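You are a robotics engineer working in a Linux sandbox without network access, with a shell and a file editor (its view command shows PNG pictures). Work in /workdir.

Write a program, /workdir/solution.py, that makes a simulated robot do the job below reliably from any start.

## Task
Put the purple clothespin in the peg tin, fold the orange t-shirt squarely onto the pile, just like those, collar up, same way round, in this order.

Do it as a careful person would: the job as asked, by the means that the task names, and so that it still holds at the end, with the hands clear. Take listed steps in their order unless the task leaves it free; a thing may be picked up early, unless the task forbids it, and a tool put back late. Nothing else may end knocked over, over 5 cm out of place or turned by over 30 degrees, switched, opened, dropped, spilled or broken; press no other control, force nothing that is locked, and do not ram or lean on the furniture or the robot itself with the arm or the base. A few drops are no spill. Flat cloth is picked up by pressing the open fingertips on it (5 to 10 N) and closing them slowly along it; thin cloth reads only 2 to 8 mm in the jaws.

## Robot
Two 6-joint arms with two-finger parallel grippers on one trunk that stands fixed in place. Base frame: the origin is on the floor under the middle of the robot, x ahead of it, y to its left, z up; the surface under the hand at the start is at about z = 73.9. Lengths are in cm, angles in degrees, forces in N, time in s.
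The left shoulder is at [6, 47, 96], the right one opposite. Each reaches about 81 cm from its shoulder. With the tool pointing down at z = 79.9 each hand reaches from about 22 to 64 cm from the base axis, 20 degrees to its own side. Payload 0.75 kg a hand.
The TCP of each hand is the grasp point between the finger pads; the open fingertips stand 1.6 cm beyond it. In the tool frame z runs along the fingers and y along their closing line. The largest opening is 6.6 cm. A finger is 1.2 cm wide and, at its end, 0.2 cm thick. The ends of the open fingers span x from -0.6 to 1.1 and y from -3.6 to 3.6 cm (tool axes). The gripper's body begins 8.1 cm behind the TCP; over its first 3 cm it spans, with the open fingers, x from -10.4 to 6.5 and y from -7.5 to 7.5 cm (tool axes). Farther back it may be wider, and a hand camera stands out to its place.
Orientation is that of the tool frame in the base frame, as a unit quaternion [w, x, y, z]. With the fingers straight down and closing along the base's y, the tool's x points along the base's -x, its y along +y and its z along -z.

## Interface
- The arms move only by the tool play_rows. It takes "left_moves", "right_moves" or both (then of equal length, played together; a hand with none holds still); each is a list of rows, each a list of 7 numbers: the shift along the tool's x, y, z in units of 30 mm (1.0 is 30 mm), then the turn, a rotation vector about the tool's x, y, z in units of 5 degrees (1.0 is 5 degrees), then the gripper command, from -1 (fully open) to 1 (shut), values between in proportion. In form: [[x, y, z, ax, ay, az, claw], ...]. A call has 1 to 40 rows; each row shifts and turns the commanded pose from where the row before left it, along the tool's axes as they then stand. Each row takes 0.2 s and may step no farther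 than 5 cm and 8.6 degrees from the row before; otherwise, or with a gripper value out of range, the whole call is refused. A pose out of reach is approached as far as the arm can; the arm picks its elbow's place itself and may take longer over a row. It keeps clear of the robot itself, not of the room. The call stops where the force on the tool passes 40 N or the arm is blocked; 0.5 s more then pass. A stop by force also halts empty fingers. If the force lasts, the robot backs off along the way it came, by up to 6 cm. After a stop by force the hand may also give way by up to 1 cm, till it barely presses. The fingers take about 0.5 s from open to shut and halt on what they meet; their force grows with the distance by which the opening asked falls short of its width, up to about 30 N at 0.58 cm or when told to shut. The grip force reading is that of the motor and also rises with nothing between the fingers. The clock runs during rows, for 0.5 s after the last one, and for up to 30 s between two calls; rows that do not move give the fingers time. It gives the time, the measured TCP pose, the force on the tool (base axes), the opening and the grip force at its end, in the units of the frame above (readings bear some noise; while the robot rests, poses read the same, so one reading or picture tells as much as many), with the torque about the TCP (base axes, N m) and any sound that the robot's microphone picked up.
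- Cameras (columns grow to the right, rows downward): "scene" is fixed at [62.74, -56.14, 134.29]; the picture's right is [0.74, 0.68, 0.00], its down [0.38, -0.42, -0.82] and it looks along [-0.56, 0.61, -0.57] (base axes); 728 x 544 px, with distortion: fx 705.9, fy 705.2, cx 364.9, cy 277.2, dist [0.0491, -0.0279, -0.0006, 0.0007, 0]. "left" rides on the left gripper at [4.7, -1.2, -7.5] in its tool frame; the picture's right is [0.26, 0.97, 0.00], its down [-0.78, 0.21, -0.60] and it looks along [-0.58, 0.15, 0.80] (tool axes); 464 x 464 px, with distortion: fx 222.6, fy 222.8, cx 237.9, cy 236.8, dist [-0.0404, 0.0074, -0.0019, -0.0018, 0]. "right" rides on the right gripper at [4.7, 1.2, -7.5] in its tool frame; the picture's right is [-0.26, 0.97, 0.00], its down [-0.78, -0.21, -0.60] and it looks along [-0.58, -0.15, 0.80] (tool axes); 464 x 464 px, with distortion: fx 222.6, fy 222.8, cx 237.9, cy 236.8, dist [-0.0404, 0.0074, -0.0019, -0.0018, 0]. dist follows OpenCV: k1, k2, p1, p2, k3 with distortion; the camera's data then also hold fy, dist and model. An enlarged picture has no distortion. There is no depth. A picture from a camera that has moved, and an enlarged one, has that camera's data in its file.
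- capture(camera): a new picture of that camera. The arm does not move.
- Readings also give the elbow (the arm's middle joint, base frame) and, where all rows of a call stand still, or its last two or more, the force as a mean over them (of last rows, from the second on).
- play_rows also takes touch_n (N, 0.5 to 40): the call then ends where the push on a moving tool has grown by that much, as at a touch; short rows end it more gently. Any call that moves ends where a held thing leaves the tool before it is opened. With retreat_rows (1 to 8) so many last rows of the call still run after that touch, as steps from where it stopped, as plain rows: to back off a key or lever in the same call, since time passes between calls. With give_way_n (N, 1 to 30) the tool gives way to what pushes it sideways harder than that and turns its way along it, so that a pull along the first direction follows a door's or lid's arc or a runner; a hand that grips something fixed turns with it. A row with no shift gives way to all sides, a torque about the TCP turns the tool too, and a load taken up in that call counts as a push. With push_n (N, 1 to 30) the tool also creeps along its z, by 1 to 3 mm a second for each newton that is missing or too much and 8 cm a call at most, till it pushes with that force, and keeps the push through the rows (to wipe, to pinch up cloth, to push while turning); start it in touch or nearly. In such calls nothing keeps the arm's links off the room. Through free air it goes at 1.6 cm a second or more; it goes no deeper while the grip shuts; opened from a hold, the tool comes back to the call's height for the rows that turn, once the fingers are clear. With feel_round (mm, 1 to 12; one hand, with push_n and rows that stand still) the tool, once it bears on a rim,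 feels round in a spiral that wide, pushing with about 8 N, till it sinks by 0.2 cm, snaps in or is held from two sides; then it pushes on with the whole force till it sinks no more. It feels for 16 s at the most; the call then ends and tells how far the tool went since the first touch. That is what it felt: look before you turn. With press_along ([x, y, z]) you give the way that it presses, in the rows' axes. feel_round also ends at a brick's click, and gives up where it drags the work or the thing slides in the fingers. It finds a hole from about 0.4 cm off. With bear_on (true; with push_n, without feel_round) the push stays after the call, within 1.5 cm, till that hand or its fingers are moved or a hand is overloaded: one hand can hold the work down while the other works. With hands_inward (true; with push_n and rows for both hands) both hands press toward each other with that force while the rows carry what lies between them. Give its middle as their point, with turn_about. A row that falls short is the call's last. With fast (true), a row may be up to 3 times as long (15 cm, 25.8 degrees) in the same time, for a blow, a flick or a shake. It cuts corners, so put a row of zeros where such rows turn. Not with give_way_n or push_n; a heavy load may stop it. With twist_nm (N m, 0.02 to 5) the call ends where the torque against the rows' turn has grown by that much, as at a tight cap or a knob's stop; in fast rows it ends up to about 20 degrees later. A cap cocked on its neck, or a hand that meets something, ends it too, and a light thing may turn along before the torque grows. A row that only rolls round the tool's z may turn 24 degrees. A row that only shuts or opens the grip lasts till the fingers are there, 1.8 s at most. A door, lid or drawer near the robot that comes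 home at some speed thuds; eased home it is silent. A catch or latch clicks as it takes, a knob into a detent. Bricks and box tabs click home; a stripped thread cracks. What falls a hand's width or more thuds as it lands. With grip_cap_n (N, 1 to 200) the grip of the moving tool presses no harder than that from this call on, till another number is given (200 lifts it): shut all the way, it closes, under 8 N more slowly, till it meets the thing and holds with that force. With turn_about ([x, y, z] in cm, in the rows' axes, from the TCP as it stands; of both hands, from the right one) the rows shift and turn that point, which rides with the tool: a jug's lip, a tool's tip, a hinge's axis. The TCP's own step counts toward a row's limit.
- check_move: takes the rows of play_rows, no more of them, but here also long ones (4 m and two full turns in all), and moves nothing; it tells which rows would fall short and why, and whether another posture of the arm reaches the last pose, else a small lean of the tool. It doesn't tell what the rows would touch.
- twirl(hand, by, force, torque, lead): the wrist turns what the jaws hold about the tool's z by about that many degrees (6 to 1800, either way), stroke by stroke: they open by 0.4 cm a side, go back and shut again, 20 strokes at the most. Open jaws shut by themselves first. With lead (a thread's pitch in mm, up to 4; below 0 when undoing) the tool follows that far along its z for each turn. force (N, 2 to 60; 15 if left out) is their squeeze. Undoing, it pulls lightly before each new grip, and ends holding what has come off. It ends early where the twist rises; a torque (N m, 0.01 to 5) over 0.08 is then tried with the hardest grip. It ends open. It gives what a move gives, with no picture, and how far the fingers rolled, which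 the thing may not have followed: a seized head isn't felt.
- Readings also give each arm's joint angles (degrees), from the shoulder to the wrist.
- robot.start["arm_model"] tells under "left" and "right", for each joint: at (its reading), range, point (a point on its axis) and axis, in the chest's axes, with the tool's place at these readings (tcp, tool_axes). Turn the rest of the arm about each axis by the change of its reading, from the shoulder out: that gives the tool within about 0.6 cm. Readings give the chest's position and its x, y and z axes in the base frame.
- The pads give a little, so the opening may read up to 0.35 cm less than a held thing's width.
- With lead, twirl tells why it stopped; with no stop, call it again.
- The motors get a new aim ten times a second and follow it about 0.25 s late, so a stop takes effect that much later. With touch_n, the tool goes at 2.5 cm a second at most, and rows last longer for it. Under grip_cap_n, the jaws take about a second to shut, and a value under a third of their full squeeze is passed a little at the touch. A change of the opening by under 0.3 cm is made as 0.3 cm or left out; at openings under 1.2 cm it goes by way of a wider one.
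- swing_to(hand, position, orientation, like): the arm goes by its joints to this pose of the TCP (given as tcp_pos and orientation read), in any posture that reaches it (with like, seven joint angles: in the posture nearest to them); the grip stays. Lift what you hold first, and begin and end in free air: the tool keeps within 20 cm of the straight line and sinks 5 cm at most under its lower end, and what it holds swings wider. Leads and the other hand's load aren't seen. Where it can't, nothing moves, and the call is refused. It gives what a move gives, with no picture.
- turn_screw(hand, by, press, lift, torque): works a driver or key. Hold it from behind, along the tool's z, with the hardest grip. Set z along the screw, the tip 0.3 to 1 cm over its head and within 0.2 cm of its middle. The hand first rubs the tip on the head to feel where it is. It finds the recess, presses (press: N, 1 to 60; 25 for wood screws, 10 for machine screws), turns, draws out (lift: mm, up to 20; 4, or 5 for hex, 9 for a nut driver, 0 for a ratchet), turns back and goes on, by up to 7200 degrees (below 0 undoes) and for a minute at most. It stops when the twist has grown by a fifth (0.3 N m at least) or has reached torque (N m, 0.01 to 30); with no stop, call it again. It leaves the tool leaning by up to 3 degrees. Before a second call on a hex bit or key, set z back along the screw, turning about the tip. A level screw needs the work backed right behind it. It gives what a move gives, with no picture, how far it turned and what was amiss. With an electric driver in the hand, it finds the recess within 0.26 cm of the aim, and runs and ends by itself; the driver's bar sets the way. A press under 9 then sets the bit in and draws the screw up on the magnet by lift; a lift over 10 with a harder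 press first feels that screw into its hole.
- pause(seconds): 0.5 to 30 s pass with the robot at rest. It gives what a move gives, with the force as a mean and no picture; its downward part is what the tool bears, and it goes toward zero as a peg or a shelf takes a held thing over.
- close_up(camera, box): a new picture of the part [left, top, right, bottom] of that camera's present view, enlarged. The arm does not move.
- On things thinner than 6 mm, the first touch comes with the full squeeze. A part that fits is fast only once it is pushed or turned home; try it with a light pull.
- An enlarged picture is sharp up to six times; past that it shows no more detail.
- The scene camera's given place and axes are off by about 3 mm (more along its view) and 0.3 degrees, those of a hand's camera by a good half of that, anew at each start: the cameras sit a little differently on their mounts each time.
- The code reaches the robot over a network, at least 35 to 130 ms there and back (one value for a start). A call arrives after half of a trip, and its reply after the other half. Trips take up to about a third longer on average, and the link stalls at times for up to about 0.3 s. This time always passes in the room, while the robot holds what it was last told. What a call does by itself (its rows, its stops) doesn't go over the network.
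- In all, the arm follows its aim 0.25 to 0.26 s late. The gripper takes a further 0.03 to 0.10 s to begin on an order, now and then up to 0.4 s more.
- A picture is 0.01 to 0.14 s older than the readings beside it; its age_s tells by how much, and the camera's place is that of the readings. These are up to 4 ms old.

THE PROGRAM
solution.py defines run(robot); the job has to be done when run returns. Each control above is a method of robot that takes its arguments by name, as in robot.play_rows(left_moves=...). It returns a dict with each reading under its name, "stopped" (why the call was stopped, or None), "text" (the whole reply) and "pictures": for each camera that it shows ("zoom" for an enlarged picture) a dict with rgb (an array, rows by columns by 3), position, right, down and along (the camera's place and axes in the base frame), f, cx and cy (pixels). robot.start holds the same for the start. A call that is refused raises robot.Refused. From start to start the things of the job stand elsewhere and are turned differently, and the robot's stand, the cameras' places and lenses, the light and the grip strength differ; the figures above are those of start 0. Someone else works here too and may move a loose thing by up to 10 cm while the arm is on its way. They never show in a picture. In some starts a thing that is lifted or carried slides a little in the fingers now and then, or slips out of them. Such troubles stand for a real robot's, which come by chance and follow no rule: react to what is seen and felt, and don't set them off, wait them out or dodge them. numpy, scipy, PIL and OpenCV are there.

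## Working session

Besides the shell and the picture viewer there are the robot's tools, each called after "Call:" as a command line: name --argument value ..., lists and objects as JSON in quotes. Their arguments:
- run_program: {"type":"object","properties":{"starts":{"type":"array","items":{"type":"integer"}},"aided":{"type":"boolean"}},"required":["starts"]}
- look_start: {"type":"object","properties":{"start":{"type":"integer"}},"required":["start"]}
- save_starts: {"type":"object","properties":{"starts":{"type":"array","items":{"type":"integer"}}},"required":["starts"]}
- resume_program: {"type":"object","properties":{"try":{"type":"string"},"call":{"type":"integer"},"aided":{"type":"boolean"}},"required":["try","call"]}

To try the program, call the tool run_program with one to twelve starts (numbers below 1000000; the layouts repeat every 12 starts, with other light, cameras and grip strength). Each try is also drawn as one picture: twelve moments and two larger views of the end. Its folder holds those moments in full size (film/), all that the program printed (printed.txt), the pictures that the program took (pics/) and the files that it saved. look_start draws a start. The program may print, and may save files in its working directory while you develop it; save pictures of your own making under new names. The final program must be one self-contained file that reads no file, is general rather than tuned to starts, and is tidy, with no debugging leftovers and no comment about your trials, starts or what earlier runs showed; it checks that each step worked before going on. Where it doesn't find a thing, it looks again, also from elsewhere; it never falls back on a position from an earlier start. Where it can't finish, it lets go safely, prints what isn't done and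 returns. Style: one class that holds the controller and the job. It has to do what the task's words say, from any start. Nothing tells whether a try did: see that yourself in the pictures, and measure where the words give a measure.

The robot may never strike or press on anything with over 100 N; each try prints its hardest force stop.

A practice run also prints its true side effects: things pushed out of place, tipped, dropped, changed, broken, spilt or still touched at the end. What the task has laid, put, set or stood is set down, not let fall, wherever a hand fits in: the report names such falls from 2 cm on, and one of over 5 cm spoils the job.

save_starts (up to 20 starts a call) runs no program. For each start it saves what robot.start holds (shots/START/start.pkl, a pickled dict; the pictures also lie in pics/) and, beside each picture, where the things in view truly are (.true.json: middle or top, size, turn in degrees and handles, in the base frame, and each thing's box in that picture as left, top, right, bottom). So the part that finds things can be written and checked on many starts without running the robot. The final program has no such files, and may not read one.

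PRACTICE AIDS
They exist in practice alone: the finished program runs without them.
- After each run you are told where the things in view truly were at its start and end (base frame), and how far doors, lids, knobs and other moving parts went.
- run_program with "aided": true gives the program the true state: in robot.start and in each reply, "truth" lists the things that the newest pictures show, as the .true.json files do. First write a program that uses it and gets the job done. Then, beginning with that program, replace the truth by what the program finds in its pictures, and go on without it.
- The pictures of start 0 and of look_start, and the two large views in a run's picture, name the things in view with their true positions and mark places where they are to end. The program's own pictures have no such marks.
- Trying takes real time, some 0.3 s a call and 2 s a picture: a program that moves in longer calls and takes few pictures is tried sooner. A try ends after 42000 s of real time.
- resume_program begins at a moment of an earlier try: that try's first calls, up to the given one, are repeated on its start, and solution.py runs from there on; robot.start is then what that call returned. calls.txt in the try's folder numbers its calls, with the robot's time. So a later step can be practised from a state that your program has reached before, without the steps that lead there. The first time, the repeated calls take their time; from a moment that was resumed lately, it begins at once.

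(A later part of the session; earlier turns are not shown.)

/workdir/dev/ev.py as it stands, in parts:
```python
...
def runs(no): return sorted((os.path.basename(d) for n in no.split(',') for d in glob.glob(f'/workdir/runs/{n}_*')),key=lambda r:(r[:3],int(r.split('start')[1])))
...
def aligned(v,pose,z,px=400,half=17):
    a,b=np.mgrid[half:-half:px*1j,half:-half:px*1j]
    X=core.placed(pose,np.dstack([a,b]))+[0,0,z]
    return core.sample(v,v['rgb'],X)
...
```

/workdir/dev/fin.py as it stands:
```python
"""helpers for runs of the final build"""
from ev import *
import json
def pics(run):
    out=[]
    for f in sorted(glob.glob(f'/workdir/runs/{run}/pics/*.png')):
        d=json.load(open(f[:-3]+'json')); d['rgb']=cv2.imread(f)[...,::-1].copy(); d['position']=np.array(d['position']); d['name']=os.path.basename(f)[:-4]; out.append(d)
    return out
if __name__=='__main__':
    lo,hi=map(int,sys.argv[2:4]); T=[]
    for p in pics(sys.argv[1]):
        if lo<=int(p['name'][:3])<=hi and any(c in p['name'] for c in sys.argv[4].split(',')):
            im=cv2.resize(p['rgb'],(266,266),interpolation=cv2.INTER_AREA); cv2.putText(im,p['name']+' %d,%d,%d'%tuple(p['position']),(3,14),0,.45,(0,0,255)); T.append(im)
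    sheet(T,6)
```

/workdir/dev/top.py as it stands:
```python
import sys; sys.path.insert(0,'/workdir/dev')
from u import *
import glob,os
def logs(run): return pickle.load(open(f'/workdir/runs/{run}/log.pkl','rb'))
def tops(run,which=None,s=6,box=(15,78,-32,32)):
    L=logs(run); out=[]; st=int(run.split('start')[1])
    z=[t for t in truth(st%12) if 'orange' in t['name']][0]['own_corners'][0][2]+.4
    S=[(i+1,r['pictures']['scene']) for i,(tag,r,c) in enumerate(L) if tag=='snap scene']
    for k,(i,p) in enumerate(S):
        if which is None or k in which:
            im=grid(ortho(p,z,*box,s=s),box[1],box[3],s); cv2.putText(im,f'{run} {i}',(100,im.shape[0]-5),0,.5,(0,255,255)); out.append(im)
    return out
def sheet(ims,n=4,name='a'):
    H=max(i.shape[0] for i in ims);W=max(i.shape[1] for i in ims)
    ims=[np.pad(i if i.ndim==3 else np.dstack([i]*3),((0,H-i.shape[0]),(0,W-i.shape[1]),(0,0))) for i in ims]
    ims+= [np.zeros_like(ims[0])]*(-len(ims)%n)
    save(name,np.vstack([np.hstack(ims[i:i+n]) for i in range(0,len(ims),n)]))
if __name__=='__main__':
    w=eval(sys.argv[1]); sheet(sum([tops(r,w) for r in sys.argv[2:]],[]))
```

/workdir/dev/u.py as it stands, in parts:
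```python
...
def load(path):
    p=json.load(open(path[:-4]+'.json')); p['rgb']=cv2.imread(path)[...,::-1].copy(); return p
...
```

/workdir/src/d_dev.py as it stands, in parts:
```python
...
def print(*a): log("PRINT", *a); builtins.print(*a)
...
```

```bash
cd /workdir && cat src/a_head.py; cat src/d_dev.py; cat src/mk.py
```

```text
"""Put the purple clothespin in the peg tin, then fold the orange t-shirt onto the pile.

Lengths are in cm and angles in degrees. A hand's place is that of its fingertips. A flat
thing's pose is (x, y, yaw); in its own axes u runs towards the collar and v to the left.
"""
import cv2
import numpy as np
from scipy.optimize import least_squares
from scipy.spatial.transform import Rotation

SIDE = {"left": 1, "right": -1}
HAND = {1: "left", -1: "right"}
SHOULDER = {hand: np.array([6., 47. * side, 96.]) for hand, side in SIDE.items()}
DOWN = Rotation.from_matrix(np.diag([-1., 1., -1.]))
UP = np.array([0., 0., 1.])
LEVEL = np.array([1., 1., 0.])
TIP = 1.6                                   # from the TCP to the fingertips
OPEN = 6.6
UPPER_ARM, FOREARM, WRIST = 30.6, 29.9, 21.6
FLAT_SIDE = [(0, 16.65), (26.5, 16.65), (24.9, 20.3), (34.4, 25.5), (40.8, 14)]
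COLLAR = [(43.8, 6.6), (45, 5.3), (43.5, 0), (45, -5.3), (43.8, -6.6)]
NECK = 43.5                                 # from the hem to the back of the collar
PILE_LENGTH, PILE_WIDTH, PILE_HEIGHT = 21.4, 18.9, 4.1
PACKET_EDGE = np.array([.8, 1.8])           # heights at which a folded shirt's outline shows
CORNERS = np.array([(-1, 1), (1, 1), (1, -1), (-1, -1)])
TIN_RADIUS, TIN_HEIGHT = 5.15, 4.


# ---------------------------------------------------------------- geometry

def heading(angle):
    return np.array([np.cos(np.radians(angle)), np.sin(np.radians(angle)), 0.])


def angle_of(vector):
    return np.degrees(np.arctan2(vector[1], vector[0]))


def wrapped(angle, period=360.):
    return (angle + period / 2) % period - period / 2


def placed(pose, points):
    """Points (u, v) of a flat thing in the base frame, at height 0."""
    axes = np.array([heading(pose[2]), heading(pose[2] + 90)])
    return np.asarray(points, float) @ axes + [pose[0], pose[1], 0.]


def pose_of(points):
    """The middle of the points and the heading of their long axis."""
    middle = points.mean(0)
    return np.r_[middle[:2], angle_of(np.linalg.svd(points - middle, full_matrices=False)[2][0])]


def shirt_outline(shape):
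    """shape: the hem's pose, then a side and its half widths at hem and shoulder per fold."""
    sides = {1: FLAT_SIDE, -1: FLAT_SIDE}
    for side, at_hem, at_shoulder in np.reshape(shape[3:], (-1, 3)):
        sides[round(side)] = [(0, at_hem), (46.3 - .38 * at_shoulder, at_shoulder)]
    return placed(shape, sides[1] + COLLAR + [(u, -v) for u, v in sides[-1][::-1]])


def packet_outline(shape):
    """shape: the pose of a folded shirt's middle, its length up to the neck, and its width."""
    end, edge = shape[3] / 2, shape[4] / 2
    collar = [(u - NECK + end, v) for u, v in COLLAR]
    return placed(shape, [(-end, edge), (end - .7, edge), *collar, (end - .7, -edge), (-end, -edge)])


def skewed_outline(shape):
    """shape: a folded shirt's corners, from the fold's left end round by the collar."""
    corners = np.c_[np.reshape(shape, (4, 2)), np.zeros(4)]
    top = *(corners[1, :2] + corners[2, :2]) / 2, angle_of(corners[1] - corners[2]) - 90
    return np.vstack([corners[:2], placed(top, np.subtract(COLLAR, (NECK - .7, 0))), corners[2:]])


def tin_outline(middle):
    return np.array([[*middle, 0.] + TIN_RADIUS * heading(a) for a in range(0, 360, 20)])


def outside(points, outline):
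    """Level distance of the points from an outline, negative within it."""
    a = outline[:, :2]
    edge = np.roll(a, -1, 0) - a
    d = points[:, None, :2] - a
    along = np.clip((d * edge).sum(-1) / (edge * edge).sum(-1), 0, 1)
    distance = np.linalg.norm(d - along[..., None] * edge, axis=-1).min(1)
    spans = (d[..., 1] >= 0) != (d[..., 1] >= edge[:, 1])
    before = (d[..., 0] * edge[:, 1] < d[..., 1] * edge[:, 0]) == (edge[:, 1] > 0)
    return np.where((spans & before).sum(1) % 2, -distance, distance)


def curve(start, start_heading, end, end_heading, count):
    """Points and headings along a smooth curve between two level poses."""
    t = np.linspace(0, 1, count + 1)[1:, None]
    chord = end - start
    a, b = (np.linalg.norm(chord) * heading(h) for h in (start_heading, end_heading))
    c2, c3 = 3 * chord - 2 * a - b, a + b - 2 * chord
    return start + a * t + c2 * t**2 + c3 * t**3, angle_of((a + 2 * c2 * t + 3 * c3 * t**2).T)


def leaned(turn, lean, toward):
    """The orientation with its fingers swung by lean toward that heading."""
    return Rotation.from_rotvec(np.radians(lean) * heading(toward - 90)) * turn


def tool(yaw=0., lean=0., toward=0.):
    """Fingers down, the camera looking along yaw and the jaws closing across it."""
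    return leaned(Rotation.from_euler("z", yaw, degrees=True) * DOWN, lean, toward)


def azimuth(hand, tip):
    return angle_of(tip - SHOULDER[hand])


def spare_reach(hand, tip, turn):
    wrist = tip - WRIST * turn.apply(UP) - SHOULDER[hand]
    out, up = np.hypot(wrist[0], wrist[1]), wrist[2]
    lowest = np.radians(10.)
    if np.arctan2(up, out) > lowest:
        return UPPER_ARM + FOREARM - np.hypot(out, up)
    return FOREARM - np.hypot(max(out - UPPER_ARM * np.cos(lowest), 0), up - UPPER_ARM * np.sin(lowest))


def reaching(hand, tip, turn, spare=.6, toward=None):
    """The orientation, leaned as far as the arm needs to get there, while that helps."""
    step = leaned(Rotation.identity(), .5, azimuth(hand, tip) if toward is None else toward)
    while spare_reach(hand, tip, turn) < min(spare, spare_reach(hand, tip, step * turn) - .01):
        turn = step * turn
    return turn


def base_lean(tip):
    """How far the fingers must point back for the gripper to clear the robot's base."""
    return np.clip((27. - tip[0]) * 5, 0, 28)


# ---------------------------------------------------------------- pictures

def lens(picture):
    matrix = np.array([[picture["f"], 0, picture["cx"]],
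                       [0, picture.get("fy", picture["f"]), picture["cy"]], [0, 0, 1.]])
    return matrix, np.array(picture.get("dist", np.zeros(5)), float)


def axes_of(picture):
    return np.array([picture["right"], picture["down"], picture["along"]], float)


def sample(picture, image, points):
    """What the image shows at a grid of points; 0 where they are out of view."""
    local = (points - picture["position"]) @ axes_of(picture).T
    x, y = (local[..., i] / np.maximum(local[..., 2], 1e-3) for i in (0, 1))
    matrix, (k1, k2, p1, p2, k3) = lens(picture)
    r = np.minimum(x * x + y * y, 3)
    gain = 1 + k1 * r + k2 * r**2 + k3 * r**3
    column = matrix[0, 0] * (x * gain + 2 * p1 * x * y + p2 * (r + 2 * x * x)) + matrix[0, 2]
    row = matrix[1, 1] * (y * gain + p1 * (r + 2 * y * y) + 2 * p2 * x * y) + matrix[1, 2]
    column, row = (np.where(r < 3, c, -9).astype(np.float32) for c in (column, row))
    return cv2.remap(image, column, row, cv2.INTER_LINEAR)


def table_grid(height, step):
    x, y = np.mgrid[18:78:step, -72:72:step]
    return np.dstack([x, y, np.full_like(x, height)])


def morphed(mask, operation, size):
    return cv2.morphologyEx(mask.astype(np.uint8), operation, np.ones((size, size), np.uint8))


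def colour_masks(picture):
    """The picture's pixels sorted by their tint against that of the table."""
    logs = np.log(cv2.GaussianBlur(picture["rgb"].astype(np.float32), (0, 0), .8) + 6)
    seen = sample(picture, logs, table_grid(74., .5)).reshape(-1, 3)
    seen = seen[seen.min(1) > 1]
    if not len(seen):
        seen = logs.reshape(-1, 3)
    pale = seen.min(1)
    logs -= np.median(seen[pale > np.percentile(pale, 95) - .25], 0)
    red, blue, light = logs[..., 0] - logs[..., 1], logs[..., 2] - logs[..., 1], logs.max(-1)
    strong = red[(red > .33) & (light > -.5)]
    orange = red > .68 * (np.median(strong) if len(strong) > 200 else .45)
    teal = blue > .25 * red + .07
    masks = {"shirt": (orange & (blue < 0) & (light > -1.1)) | ((blue < -.5) & (light > -.15)),
             "peg": (blue > .2) & (red > .03) & (light > -1.) | (blue > .34) & (red > .08),
             "tin": (red < -.13) & ~teal,
             "pile": (red < -.28) & teal,
             "dark": morphed((light < -.8) & (abs(red) < .17), cv2.MORPH_OPEN, 5),
             "plain": morphed((light > -.8) & (abs(red) < .15) & (abs(blue) < .2), cv2.MORPH_OPEN, 3)}
    return {name: mask.astype(np.uint8) for name, mask in masks.items()}


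def patches(view, thing, height, least, most):
    """The thing's colour patches of that area in cm², largest first, as points at that height."""
    step = .2
    grid = table_grid(height, step)
    mask = sample(view, view[thing] * 255, grid) > 127
    count, labels = cv2.connectedComponents(morphed(mask, cv2.MORPH_DILATE, 13))
    found = [grid[mask & (labels == i)] for i in range(1, count)]
    return sorted((p for p in found if least <= len(p) * step**2 <= most), key=len, reverse=True)


def border_rays(view, thing):
    """Rays through the thing's border, leaving out where an arm or the frame cuts it."""
    contours, _ = cv2.findContours(morphed(view[thing], cv2.MORPH_OPEN, 3),
                                   cv2.RETR_EXTERNAL, cv2.CHAIN_APPROX_NONE)
    ground = view["plain"] | view["pile"] if thing == "shirt" else view["plain"]
    free = morphed(ground, cv2.MORPH_DILATE, 9) > morphed(view["dark"], cv2.MORPH_DILATE, 9)
    free[:3] = free[-3:] = free[:, :3] = free[:, -3:] = False
    pixels = [p for c in contours if len(c) > 50 for p in c[:, 0] if free[p[1], p[0]]]
    if not pixels:
        return np.zeros((0, 3))
    flat = cv2.undistortPoints(np.array(pixels, float)[:, None], *lens(view))[:, 0]
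    rays = np.c_[flat, np.ones(len(flat))] @ axes_of(view)
    return rays[rays[:, 2] < -.2]


def hits(eye, rays, height):
    return eye + rays * ((height - eye[2]) / rays[:, 2:])


def fit(views, thing, outline, guess, spread, heights, window=13., least_x=0.):
    """Fit outline(shape) to the thing's border, allowing each camera its own small error.

    Gives the shape, each camera's angular error, the share of the outline that was seen,
    and the share of the border that lies well outside the outline.
    """
    guess, size = np.array(guess, float), len(guess)
    borders = []
    for view in views:
        rays = border_rays(view, thing)
        points = hits(view["position"], rays, np.mean(heights))
        near = (abs(outside(points, outline(guess))) < window) & (points[:, 0] > least_x)
        _, spaced = np.unique(np.round(points[near, :2] / .8), axis=0, return_index=True)
        borders.append(rays[near][spaced])

    def seen(x):
        layers = [[] for _ in heights]
        for view, rays, error in zip(views, borders, x[size:].reshape(-1, 6)):
            turn = Rotation.from_rotvec(np.radians(error[:3])).as_matrix()
            eye = view["pivot"] + turn @ (view["position"] - view["pivot"]) + error[3:]
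            for layer, height in zip(layers, heights):
                layer.append(hits(eye, rays @ turn.T, height))
        points = np.array([np.vstack(layer) for layer in layers])
        misses = np.array([outside(layer, outline(x[:size])) for layer in points])
        return points[misses.argmin(0), np.arange(points.shape[1])], misses.min(0)

    def residuals(x, scale):
        misses = seen(x)[1]
        return np.r_[np.sign(misses) * scale * np.sqrt(np.log1p((misses / scale)**2)) / .6, (x - prior) / doubt]

    x = prior = np.r_[guess, np.zeros(6 * len(views))]
    doubt = np.concatenate([spread] + [np.repeat(view["doubt"], 3) for view in views])
    for scale in (4., .6):
        x = least_squares(residuals, x, args=(scale,), x_scale=doubt, max_nfev=20).x
    points, misses = seen(x)
    if len(points) < 8:
        return guess, np.zeros((len(views), 3)), 0., 0.
    corners = outline(x[:size])
    rim = np.vstack([np.linspace(a, b, int(np.linalg.norm(b - a)) + 1, endpoint=False)
                     for a, b in zip(corners, np.roll(corners, -1, 0))])
    covered = np.linalg.norm((rim[rim[:, 0] > least_x, None] - points)[..., :2], axis=-1).min(1) < 1.3
    return x[:size], x[size:].reshape(-1, 6)[:, :3], covered.mean(), (misses > 2.5).mean()


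def landmark_shift(picture, outline, at, search, window=3.2, step=.1):
    """How far the cloth's outline round a landmark lies from its expected place, and whether it matches."""
    n, k = int((window + search) / step), int(window / step)
    a, b = np.mgrid[-n:n + 1, -n:n + 1] * step
    image = sample(picture, picture["rgb"], at + np.dstack([a, b, 0 * a]))
    logs, light = np.log(image.astype(np.float32) + 6), image.max(-1)
    redness = cv2.GaussianBlur(logs[..., 0] - .7 * logs[..., 1] - .3 * logs[..., 2], (0, 0), 1)
    lit = light >= .5 * np.percentile(light, 90)
    low, high = np.percentile(redness[lit], [8, 92])
    cloth = (redness > low + max(.17, .45 * (high - low))) & (light > 45)
    label = np.where(cloth, 1., -1. * morphed(lit | cloth, cv2.MORPH_ERODE, 5)).astype(np.float32)
    disc = np.hypot(a, b)[n - k:n + k + 1, n - k:n + k + 1] <= window
    known = cv2.matchTemplate(abs(label), disc.astype(np.float32), cv2.TM_CCORR)
    scores = []
    for yaw in (0, -5, 5, -10, 10):
        corners = Rotation.from_euler("z", yaw, degrees=True).apply(outline - at)[:, 1::-1] / step + k
        inside = cv2.fillPoly(np.zeros(disc.shape, np.uint8), [np.round(corners * 16).astype(np.int32)], 1, shift=4)
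        match = cv2.matchTemplate(label, ((inside * 2. - 1) * disc).astype(np.float32), cv2.TM_CCORR)
        scores.append((match - .85 * known) / disc.sum() - .001 * abs(yaw))
    best, i, j = np.unravel_index(np.argmax(scores - .003 * (a * a + b * b)[k:-k, k:-k]), np.shape(scores))
    shown = cloth[i:i + 2 * k + 1, j:j + 2 * k + 1][disc].mean()
    return np.array([i - n + k, j - n + k, 0]) * step, scores[best][i, j] > .03 and shown > .04



# ---- development wrapper
import pickle, sys, time, base64, builtins, traceback
np.set_printoptions(suppress=True, precision=1, linewidth=250)
LOG = []; RAW = []
def log(*a): LOG.append(' '.join(' '.join(str(x) for x in a).split()))
def print(*a): log("PRINT", *a); builtins.print(*a)
_fit, _lm = fit, landmark_shift
def slim(v): return {k: (cv2.imencode(".jpg", v[k], [1, 97, cv2.IMWRITE_JPEG_SAMPLING_FACTOR, 0x111111])[1] if k == "rgb" else v[k]) for k in v if k not in ("shirt", "peg", "tin", "pile", "dark", "plain")}
def fit(views, thing, outline, guess, *a, **kw):
    r = _fit(views, thing, outline, guess, *a, **kw); log("FIT", thing, r[0], f"cov {r[2]:.2f} out {r[3]:.2f}", "guess", np.array(guess, float)[:3])
    RAW.append(("fit", dict(views=[slim(v) for v in views], thing=thing, outline=outline.__name__, guess=guess, args=a, kw=kw, res=r))); return r
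def landmark_shift(p, outline, at, *a):
    r = _lm(p, outline, at, *a); log("LM", r[0][:2], "" if r[1] else "NOMATCH"); RAW.append(("lm", dict(p=slim(p), outline=outline, at=at, args=a, res=r))); return r
class Spy:
    def __init__(s, robot): s.r = robot; s.start = robot.start; s.Refused = robot.Refused; s.n = BASE; s.job = None; s.t0 = time.time(); s.seen = {}
    def __getattr__(s, name):
        def call(**k):
            f = sys._getframe(1); names = []
            while f and f.f_code.co_name != "work": names.append(f.f_code.co_name); f = f.f_back
            names = [n for n in names if n not in ("play", "move", "<listcomp>", "<genexpr>", "go", "view", "picture")]
            r = getattr(s.r, name)(**k); s.n += 1; RAW.append((s.n, {a: b for a, b in r.items() if a != 'pictures'} | ({'pic': slim(r['pictures'][k['camera']])} if name == 'capture' else {})))
            t = f"{s.n} {'<'.join(names[:2])} {k.get('camera', '')} t={r.get('time_s', '')} {r.get('stopped') or ''}"
            if name == "play_rows":
                s.job.reading = r
                for h in SIDE:
                    if h + "_moves" in k:
                        p, R = s.job.pose(h); t += f" | {h[0]} {p} d={p - s.job.ends[h]} l={np.degrees(np.arccos(min(1, -R.apply(UP)[2]))):.0f} F={np.round(r[h + '_force']).astype(int)} g={r[h + '_finger_gap']}/{r[h + '_grasp_force']:.0f}"
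                t += "".join(" !! " + x[:5] + x[51:130] for x in r["text"].split("\n") if "out of reach" in x)
                t += " ".join(x for x in r["text"].split("\n") if "sound" in x.lower() or "heard" in x)
            log(t)
            for x in r.get("truth", []):
                if x["name"] == "orange t-shirt": d = f"mid {x['centre']} own {np.array(x['own_corners'])} neck {x['neck']} top {x['top_z']} Q {np.array(x['corners'])}"
                elif "centre" in x and "yaw" in x: d = f"{x['centre']} {x['yaw']}"
                else: continue
                key = x["name"] + (str(x["foot_top_z"][1] - x["foot_top_z"][0] > 2.25) if "folded" in x["name"] else "")
                if s.seen.get(key) != d: s.seen[key] = d; log("TRUE", x["name"], d)
            return r
        return call
class Dev(Laundry):
    def play(self, paths, **o):
        self.ends = {h: p[-1][0] for h, p in paths.items()}
        return super().play(paths, **o)
    def steps(self):
        def wrap(i, f):
            def go():
                STATES[i] = (self.robot.n, pickle.dumps({k: v for k, v in self.__dict__.items() if k not in ("robot", "ends")} | {"reading": {k: v for k, v in self.reading.items() if k not in ("pictures", "truth", "arm_model")}, "aim": {h: (a[0], a[1].as_quat()) for h, a in self.aim.items()}}))
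                log("STAGE", i, f.__name__, "call", self.robot.n, "table", round(self.table, 2), "squint", *self.squint.values(), f"w={time.time() - self.robot.t0:.0f}"); f()
            return go
        return [(n, wrap(i, f)) for i, (n, f) in enumerate(super().steps())][FIRST:LAST + 1]
STATES = {}
def run(robot):
    spy = Spy(robot); state = STATE and pickle.loads(base64.b64decode(STATE))
    if state: spy.start = state["reading"]
    job = spy.job = Dev(spy)
    if state: job.__dict__.update(state); job.aim = {h: (a[0], Rotation.from_quat(a[1])) for h, a in job.aim.items()}
    try: job.work()
    except Exception: print(traceback.format_exc()[-600:])
    finally:
        open("log.txt", "w").write("\n".join(LOG) + "\n"); pickle.dump(RAW, open("raw.pkl", "wb")); pickle.dump(STATES, open("states.pkl", "wb"))
"""mk.py final | mk.py dev [LAST] | mk.py RUN STAGE [LAST]"""
import sys,pickle,base64,os
a=sys.argv[1:]; S=''.join(open('/workdir/src/'+f).read() for f in('a_head.py','b_ctl.py','c_job.py'))
open('/workdir/src/core.py','w').write(S)
if a[0]!='final':
    S+=open('/workdir/src/d_dev.py').read()
    if a[0]=='dev': S+=f"BASE=0;FIRST=0;LAST={a[1] if a[1:] else 99};STATE=None\n"
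    else:
        n,st=pickle.load(open(f'/workdir/runs/{a[0]}/states.pkl','rb'))[int(a[1])]; print('resume at call',n)
        S+=f"BASE={n};FIRST={a[1]};LAST={a[2] if a[2:] else 99};STATE={base64.b64encode(st)!r}\n"
    if os.environ.get('X'): S+=open('/workdir/src/'+os.environ['X']).read()
open('/workdir/solution.py','w').write(S); compile(S,'s','exec')
```

```bash
cd /workdir/dev && ls ../runs/060_start774065 ../runs/060_start774065/film; cat > fe.py <<'EOF'
"""fe.py RUNNO: the last right-hand picture of final-build runs, aligned with the pile"""
from fin import *
PILES={0:(48.0,-40.1,-72),1:(50.0,-51.2,-111),2:(55.9,-51.3,-122),3:(56.1,-36.2,-74),4:(49.1,-44.4,-74),5:(56.6,-28.0,-86),6:(53.0,-40.2,-66),7:(48.7,-42.5,-93),8:(55.0,-36.7,-98),9:(54.0,-44.1,-100),10:(57.8,-42.6,-80),11:(54.3,-55.1,-87)}
T=[]
for r in runs(sys.argv[1]):
    f=sorted(glob.glob(f'/workdir/runs/{r}/pics/*right.png'))[-1]
    d=json.load(open(f[:-3]+'json')); d['rgb']=cv2.imread(f)[...,::-1].copy(); d['position']=np.array(d['position'])
    x,y,t=PILES[int(r.split('start')[1])%12]
    im=aligned(d,(x,y,t+90),79,400,19); cv2.putText(im,r,(3,14),0,.5,(0,0,255)); T.append(im)
sheet(T,4)
EOF
python3 fe.py 060
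```

```text
../runs/060_start774065:
calls.txt
film
film.png
pics
printed.txt
solution.py

../runs/060_start774065/film:
00_0s.png
01_13s.png
02_37s.png
03_63s.png
04_78s.png
05_101s.png
06_121s.png
07_154s.png
08_191s.png
09_233s.png
10_274s.png
11_336s.png
```

View /workdir/pics/a.png

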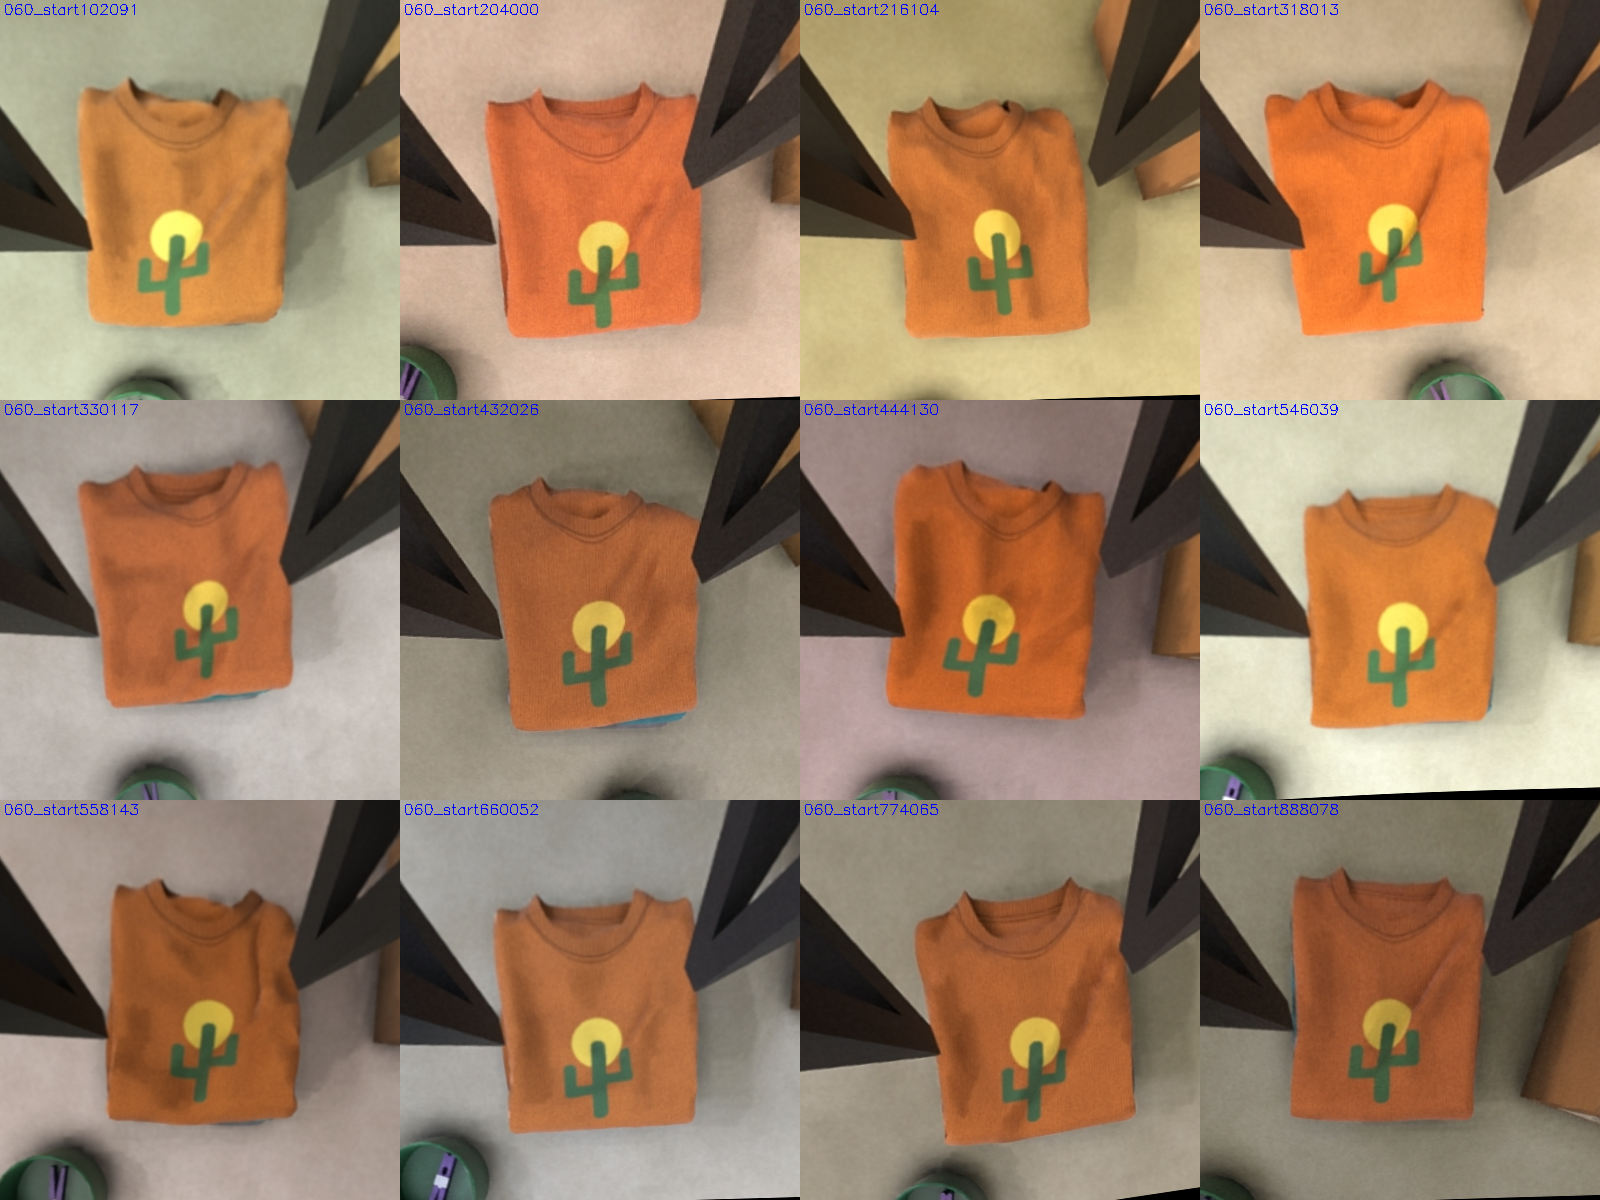

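```bash
cd /workdir/dev && python3 -c "
import cv2
print(cv2.imread('../runs/060_start774065/film/11_336s.png').shape, cv2.imread('../runs/060_start774065/film.png').shape)"
```

```text
(400, 640, 3) (1000, 1280, 3)
```

View /workdir/runs/060_start774065/film.png

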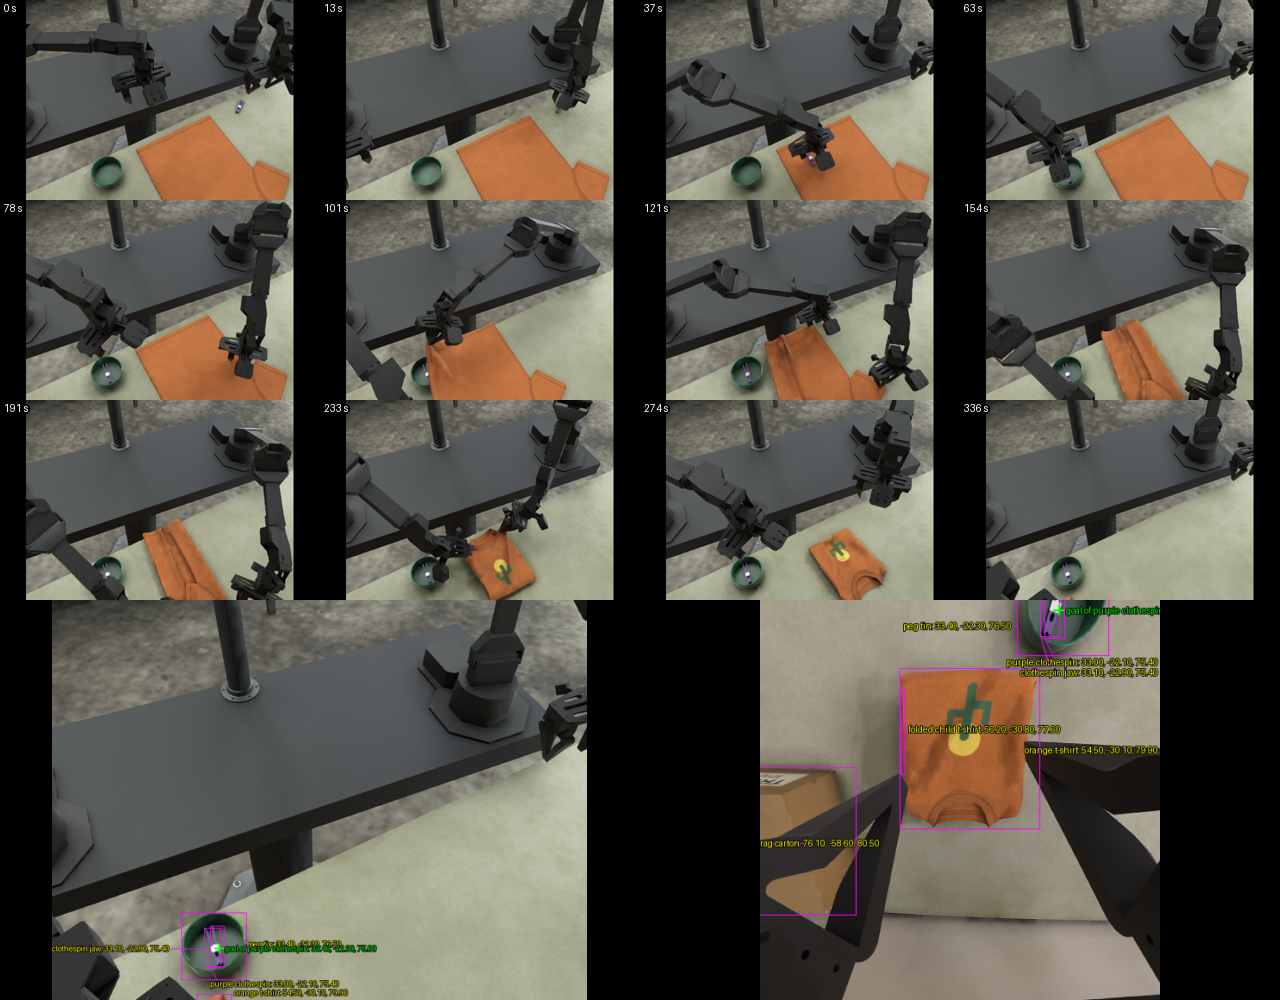

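```bash
cd /workdir/dev && cat lg.sh st.py; for d in ../runs/0[3-5]*; do n=${d##*start}; n=${n%%_*}; if [ $((n%12)) = 5 ] && [ -f $d/log.txt ]; then echo $d $(grep -c . $d/log.txt) $(grep STAGE $d/log.txt | awk '{printf "%s:%s ",$2,$5}'); fi; done; sed -n 140,200p ../runs/060_start774065/calls.txt | cut -c1-200
```

```text
#!/bin/bash
# lg.sh RUN FROMSTAGE TOSTAGE [T]
awk -v a=$2 -v b=$3 '/^STAGE/{s=$2} s>=a&&s<=b' /workdir/runs/$1/log.txt | grep -v " t=$" | { if [ -z "$4" ]; then grep -v "^TRUE"; else sed 's/ Q \[.*//'; fi; } | sed 's/\[ /[/g; s/\. / /g; s/\.\]/]/g; s/-0 /0 /g; s/<[a-z_]*//' | cut -c1-230
"""st.py RUNNO STAGES : last fit of each stage, + truth of sleeve/hem corners in the neck's frame"""
from ev import *
def stage_items(r):
    S=pickle.load(open(f'/workdir/runs/{r}/states.pkl','rb')); b={k:v[0] for k,v in S.items()}; out={}; n=0
    for k,v in raw(r):
        if isinstance(k,int): n=k
        out.setdefault(max(s for s in b if b[s]<n or s==min(b)),[]).append((k,v))
    return out
if __name__=='__main__':
    T=[]; stages=list(map(int,sys.argv[2].split(',')))
    for r in runs(sys.argv[1]):
        I=stage_items(r); line=r[9:]
        for s in range(2,7):
            if s not in I: continue
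            F=[v for k,v in I[s] if k=='fit']; R=[tr(v,'orange') for k,v in I[s] if isinstance(k,int) and tr(v,'orange')]
            if not F: continue
            x=F[-1]['res'][0]
            if s in stages: T.append(tile(F[-1],f'{r[9:]} s{s}',px=266 if len(stages)>1 else 400))
            if s==2: line+=f' yaw {x[2]:.0f} w {x[4:6]} {x[7:9]}'
            if s==3: line+=f' size {x[3:5]}'
            if R and s!=4:
                d=np.array(R[-1]['own_corners'])-R[-1]['neck']; L=np.c_[d@core.heading(x[2]),d@core.heading(x[2]+90)]
                line+=f' |{s} '+' '.join(f'{a:.0f},{b:.0f}' for a,b in L)
        print(line)
    sheet(T,6 if len(stages)>1 else 4)
../runs/030_start5 328 0:0 1:63 2:111 3:133 4:168 5:189 6:199
../runs/033_start113 132 0:0 1:59
../runs/035_start113 343 0:0 1:64 2:110 3:133 4:158 5:189 6:204
../runs/043_start1205 375 0:0 1:64 2:115 3:145 4:179 5:200 6:214
../runs/045_start2405 294 0:0 1:63 2:112 3:134 4:159 5:188 6:204
../runs/047_start725009 338 0:0 1:64 2:110 3:132 4:155 5:175 6:188
../runs/051_start2405 376 0:0 1:63 2:111 3:135 4:172 5:192 6:206
../runs/055_start333329 338 0:0 1:59 2:107 3:129 4:154 5:181 6:194
../runs/056_start655373 348 0:0 1:59 2:104 3:126 4:154 5:174 6:189
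140 164.0 s play_rows
141 165.4 s play_rows
142 165.4 s capture
143 166.4 s play_rows
144 167.2 s play_rows
145 168.0 s play_rows
146 169.6 s play_rows
147 169.6 s capture
148 170.8 s play_rows
149 171.6 s play_rows
150 173.2 s play_rows
151 174.4 s play_rows
152 175.5 s play_rows
153 176.7 s play_rows
154 176.8 s capture
155 178.6 s play_rows
156 179.9 s play_rows
157 181.3 s play_rows
158 181.4 s capture
159 182.7 s play_rows
160 183.5 s play_rows
161 184.2 s play_rows
162 185.8 s play_rows
163 185.9 s capture
164 187.3 s play_rows
165 188.7 s play_rows
166 191.2 s play_rows
167 192.2 s play_rows
168 197.2 s play_rows
169 197.5 s capture
170 197.6 s capture
171 197.7 s capture
172 200.6 s play_rows
173 202.2 s play_rows
174 203.4 s play_rows
175 204.6 s play_rows
176 206.0 s play_rows
177 207.1 s play_rows
178 209.1 s play_rows
179 209.2 s capture
180 209.3 s capture
181 209.3 s capture
182 214.9 s play_rows
183 215.0 s capture
184 215.1 s capture
185 216.4 s play_rows
186 217.2 s play_rows
187 218.8 s play_rows
188 220.0 s play_rows
189 221.2 s play_rows
190 221.2 s capture
191 221.3 s capture
192 223.5 s play_rows
193 224.9 s play_rows
194 227.1 s play_rows
195 231.0 s play_rows
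196 231.1 s capture
197 231.2 s capture
198 233.4 s play_rows
199 234.2 s play_rows
200 236.6 s play_rows
```

```bash
cd /workdir/dev && ./lg.sh 056_start655373 3 3 T | head -24; echo; ./lg.sh 051_start2405 3 3 T | head -40; cat fv.py
```

```text
STAGE 3 fold_in_half call 126 table 74.6 squint [-3.1 -0.8 -0.2] [0.7 -1.2 0.1] w=726
127 approach t=159.2 | l [61.9 9.3 78.9] d=[0.3 0.3 1.1] l=33 F=[0 0 0] g=5.97/0 | r [61.7 -7 78.4] d=[0.2 0 0.6] l=35 F=[-5 -2 1] g=6.0/0
LM [0.1 0.1]
LM [-0.2 0.4]
130 pinch t=160.9 | l [61.6 9.3 76 ] d=[-0.1 0.2 -0.3] l=32 F=[-4 2 1] g=3.97/0 | r [61.6 -6.5 76.7] d=[0.4 0 0.3] l=35 F=[-2 -1 1] g=4.0/0
131 settle t=161.7 | r [61.3 -6.6 75.8] d=[0.3 -0.1 -0.6] l=35 F=[2 1 0] g=4.0/0
132 press t=163.3 | l [61.7 9.2 74.8] d=[0 0.1 -1.6] l=32 F=[-2 2 1] g=3.97/0 | r [61.3 -6.3 75.5] d=[0.3 0.3 -0.9] l=35 F=[0 0 1] g=4.0/0
133 press t=164.6 | l [61.8 9.2 74.3] d=[0.3 0.3 0.1] l=33 F=[-5 4 6] g=3.97/0 | r [61.1 -5.9 75.2] d=[0.3 0.5 0.3] l=36 F=[0 0 3] g=4.0/0
TRUE orange t-shirt mid [43.9, 1.6, 75.0] own [[22.2 0.2 75.7] [21.1 3.3 75.7] [55.2 -4.5 76.1] [55.7 5.9 75.8]] neck [63.7, 1.5, 74.6] top 76.9
TRUE folded child t-shirt [56.4, -28.0, 75.4] -89.0
TRUE folded child t-shirt [56.6, -28.1, 77.4] -86.0
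134 press t=165.8 | r [61 -5.8 74.9] d=[0.2 0.6 0.3] l=36 F=[-2 0 4] g=4.0/0
TRUE orange t-shirt mid [43.9, 1.6, 75.0] own [[22.2 0.2 75.7] [21.1 3.3 75.7] [55.1 -4.5 76 ] [55.7 5.9 75.8]] neck [63.7, 1.5, 74.6] top 76.9
TRUE folded child t-shirt [56.4, -28.0, 75.4] -89.0
TRUE folded child t-shirt [56.6, -28.1, 77.2] -86.0
TRUE orange t-shirt mid [43.9, 1.6, 75.0] own [[22.2 0.2 75.7] [21.1 3.3 75.7] [55.1 -4.5 76 ] [55.7 5.9 75.8]] neck [63.7, 1.5, 74.6] top 76.9
TRUE folded child t-shirt [56.4, -28.0, 75.4] -89.0
TRUE folded child t-shirt [56.6, -28.2, 77.1] -86.0
LM [0 0]
TRUE folded child t-shirt [56.4, -28.0, 75.4] -89.0
TRUE folded child t-shirt [56.6, -28.2, 77.1] -86.0
LM [0.1 0.2]
137 pinch t=166.9 | r [61.1 -5.7 75.8] d=[-0.2 0.7 -0.6] l=35 F=[-4 -2 2] g=4.0/0
TRUE orange t-shirt mid [43.9, 1.6, 75.0] own [[22.2 0.2 75.7] [21.1 3.3 75.7] [55.2 -4.5 76.1] [55.7 5.9 75.8]] neck [63.7, 1.5, 74.6] top 76.9

STAGE 3 fold_in_half call 135 table 73.72 squint [-3.3 -0.7 0.9] [0.8 -1.4 1.6] w=1088
136 pinch t=160.7 | l [61.5 9 77.4] d=[0.2 0.3 0.4] l=32 F=[-4 2 1] g=5.99/0 | r [61.8 -6 77.7] d=[-0.1 0.3 0.7] l=38 F=[-1 -1 1] g=5.99/0
LM [0.7 -0.2]
LM [0.2 0.3]
139 pinch t=162.3 | l [62.2 8.6 75.9] d=[0.1 0.1 0.4] l=32 F=[-2 0 1] g=3.98/0 | r [62.1 -5.7 75.6] d=[0.1 0.2 0.1] l=38 F=[2 0 0] g=4.0/0
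140 press t=163.9 | l [62.3 8.5 74.9] d=[0.3 0 -0.8] l=33 F=[0 0 1] g=3.98/0 | r [62 -5.4 75 ] d=[-0.1 0.6 -0.5] l=38 F=[-3 -2 5] g=4.0/0
TRUE folded child t-shirt [56.4, -28.0, 74.6] -89.0
TRUE folded child t-shirt [56.6, -28.1, 76.5] -86.0
141 press t=165.2 | l [62.1 8.7 73.7] d=[0.3 0.2 -0.7] l=32 F=[-3 2 1] g=3.98/0
TRUE orange t-shirt mid [44.0, 1.1, 74.2] own [[21.7 -0.8 74.5] [21.2 4.1 73.8] [55.5 -3.9 75.2] [55.6 6.4 75.2]] neck [64.0, 1.2, 73.7] top 76.0
TRUE folded child t-shirt [56.4, -28.0, 74.6] -89.0
TRUE folded child t-shirt [56.6, -28.2, 76.3] -86.0
142 press t=166.4 | l [62.2 8.6 73.5] d=[0.4 0.2 0.4] l=33 F=[-8 6 8] g=3.95/0
TRUE orange t-shirt mid [44.0, 1.1, 74.2] own [[21.7 -0.8 74.5] [21.2 4.1 73.8] [55.5 -3.9 75.2] [55.7 6.4 75.2]] neck [64.0, 1.2, 73.7] top 76.0
TRUE folded child t-shirt [56.4, -28.0, 74.6] -89.0
TRUE folded child t-shirt [56.5, -28.2, 76.3] -86.0
TRUE folded child t-shirt [56.4, -28.0, 74.6] -89.0
TRUE folded child t-shirt [56.5, -28.2, 76.3] -86.0
LM [0 -0.1]
TRUE folded child t-shirt [56.4, -28.0, 74.6] -89.0
TRUE folded child t-shirt [56.5, -28.2, 76.3] -86.0
LM [-0.1 -0.3]
145 pinch t=167.5 | r [61.2 -5.6 74.5] d=[-0.7 0.7 -1.7] l=37 F=[4 3 -1] g=4.0/0
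TRUE orange t-shirt mid [44.0, 1.1, 74.2] own [[21.7 -0.8 74.5] [21.2 4.1 73.8] [55.5 -3.9 75.2] [55.7 6.4 75.2]] neck [64.0, 1.1, 73.7] top 76.0
TRUE folded child t-shirt [56.3, -28.1, 74.6] -88.0
TRUE folded child t-shirt [56.5, -28.4, 76.6] -85.0
146 settle t=168.3 | r [61.9 -6.4 75 ] d=[-0.8 0.6 -0.1] l=37 F=[-2 0 0] g=4.0/0
TRUE orange t-shirt mid [44.0, 1.1, 74.2] own [[21.7 -0.8 74.5] [21.2 4.1 73.8] [55.5 -3.9 75.2] [55.7 6.4 75.2]] neck [64.0, 1.1, 73.7] top 76.0
TRUE folded child t-shirt [56.3, -28.2, 74.6] -88.0
TRUE folded child t-shirt [56.5, -28.6, 76.6] -85.0
147 press t=169.9 | r [62.3 -6.2 75.1] d=[-0.3 0.8 0 ] l=38 F=[-6 -3 5] g=4.0/0
TRUE folded child t-shirt [56.5, -28.7, 76.6] -85.0
TRUE folded child t-shirt [56.3, -28.3, 74.6] -88.0
TRUE folded child t-shirt [56.5, -28.7, 76.5] -85.0
LM [-0.1 -0.4]
149 pinch t=172.1 | l [62.4 8.3 73.4] d=[0.5 -0.1 0.5] l=33 F=[-3 2 6] g=0.22/33 | r [62.4 -6 74.8] d=[-0.3 1 0.4] l=39 F=[-2 -1 5] g=0.0/25
TRUE orange t-shirt mid [45.1, 1.7, 74.2] own [[22.9 -0.6 75.3] [22.4 3.9 74.5] [56.5 -3.5 75.1] [56.9 7.5 74.7]] neck [64.9, 1.9, 73.7] top 75.9
TRUE folded child t-shirt [56.3, -28.3, 74.6] -88.0
TRUE folded child t-shirt [56.5, -28.8, 76.1] -85.0
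150 pinch t=173.5 | l [62.2 8.4 74.1] d=[-0.2 0.1 -1.7] l=32 F=[-3 2 1] g=0.22/33 | r [61.9 -6.2 74.9] d=[-0.5 -0.2 -2.4] l=37 F=[1 1 -2] g=0.0/26
"""fv.py RUN[:i,j..] ... : ortho mosaics of the fits"""
import sys; sys.path[:0]=['/workdir/dev','/workdir/src']
from u import *
from top import sheet
import core
def raw(run): return pickle.load(open(f'/workdir/runs/{run}/raw.pkl','rb'))
def dec(v): return {**v,'rgb':cv2.imdecode(v['rgb'],1)}
def tile(f,label='',half=None,px=400,cam=None):
    out=getattr(core,f['outline'])(f['res'][0]); c=(out.max(0)+out.min(0))/2
    half=half or max((out.max(0)-out.min(0))[:2])/2+6; s=px/2/half; z=np.mean(f['args'][1])
    box=(c[0]-half,c[0]+half,c[1]-half,c[1]+half)
    V=[dec(v) for v in f['views']]
    ims=[ortho(v,z,*box,s=s) for v in V]
    if len(ims)==3:
        if cam is not None: im=ims[cam]
        else:
            sc=[((i[...,0].astype(int)-i[...,2])>50).sum() for i in ims]; im=ims[int(np.argmax(sc))]
    else: im=ims[0]
    im=grid(im,box[1],box[3],s)
    P=np.c_[(box[3]-out[:,1])*s,(box[1]-out[:,0])*s].round().astype(np.int32)
    cv2.polylines(im,[P],True,(0,0,255),1); cv2.putText(im,label,(30,im.shape[0]-5),0,.45,(0,0,255))
    return im
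if __name__=='__main__':
    T=[]
    for a in sys.argv[1:]:
        run,_,w=a.partition(':'); F=[f for k,f in raw(run) if k=='fit' and f['thing']!='tin']
        for i in (map(int,w.split(',')) if w else range(len(F))): T.append(tile(F[i],f'{run} {i}'))
    sheet(T,4)
```

```bash
cd /workdir/dev && python3 fin.py 060_start774065 128 192 right,left
```

```text
(no output)
```

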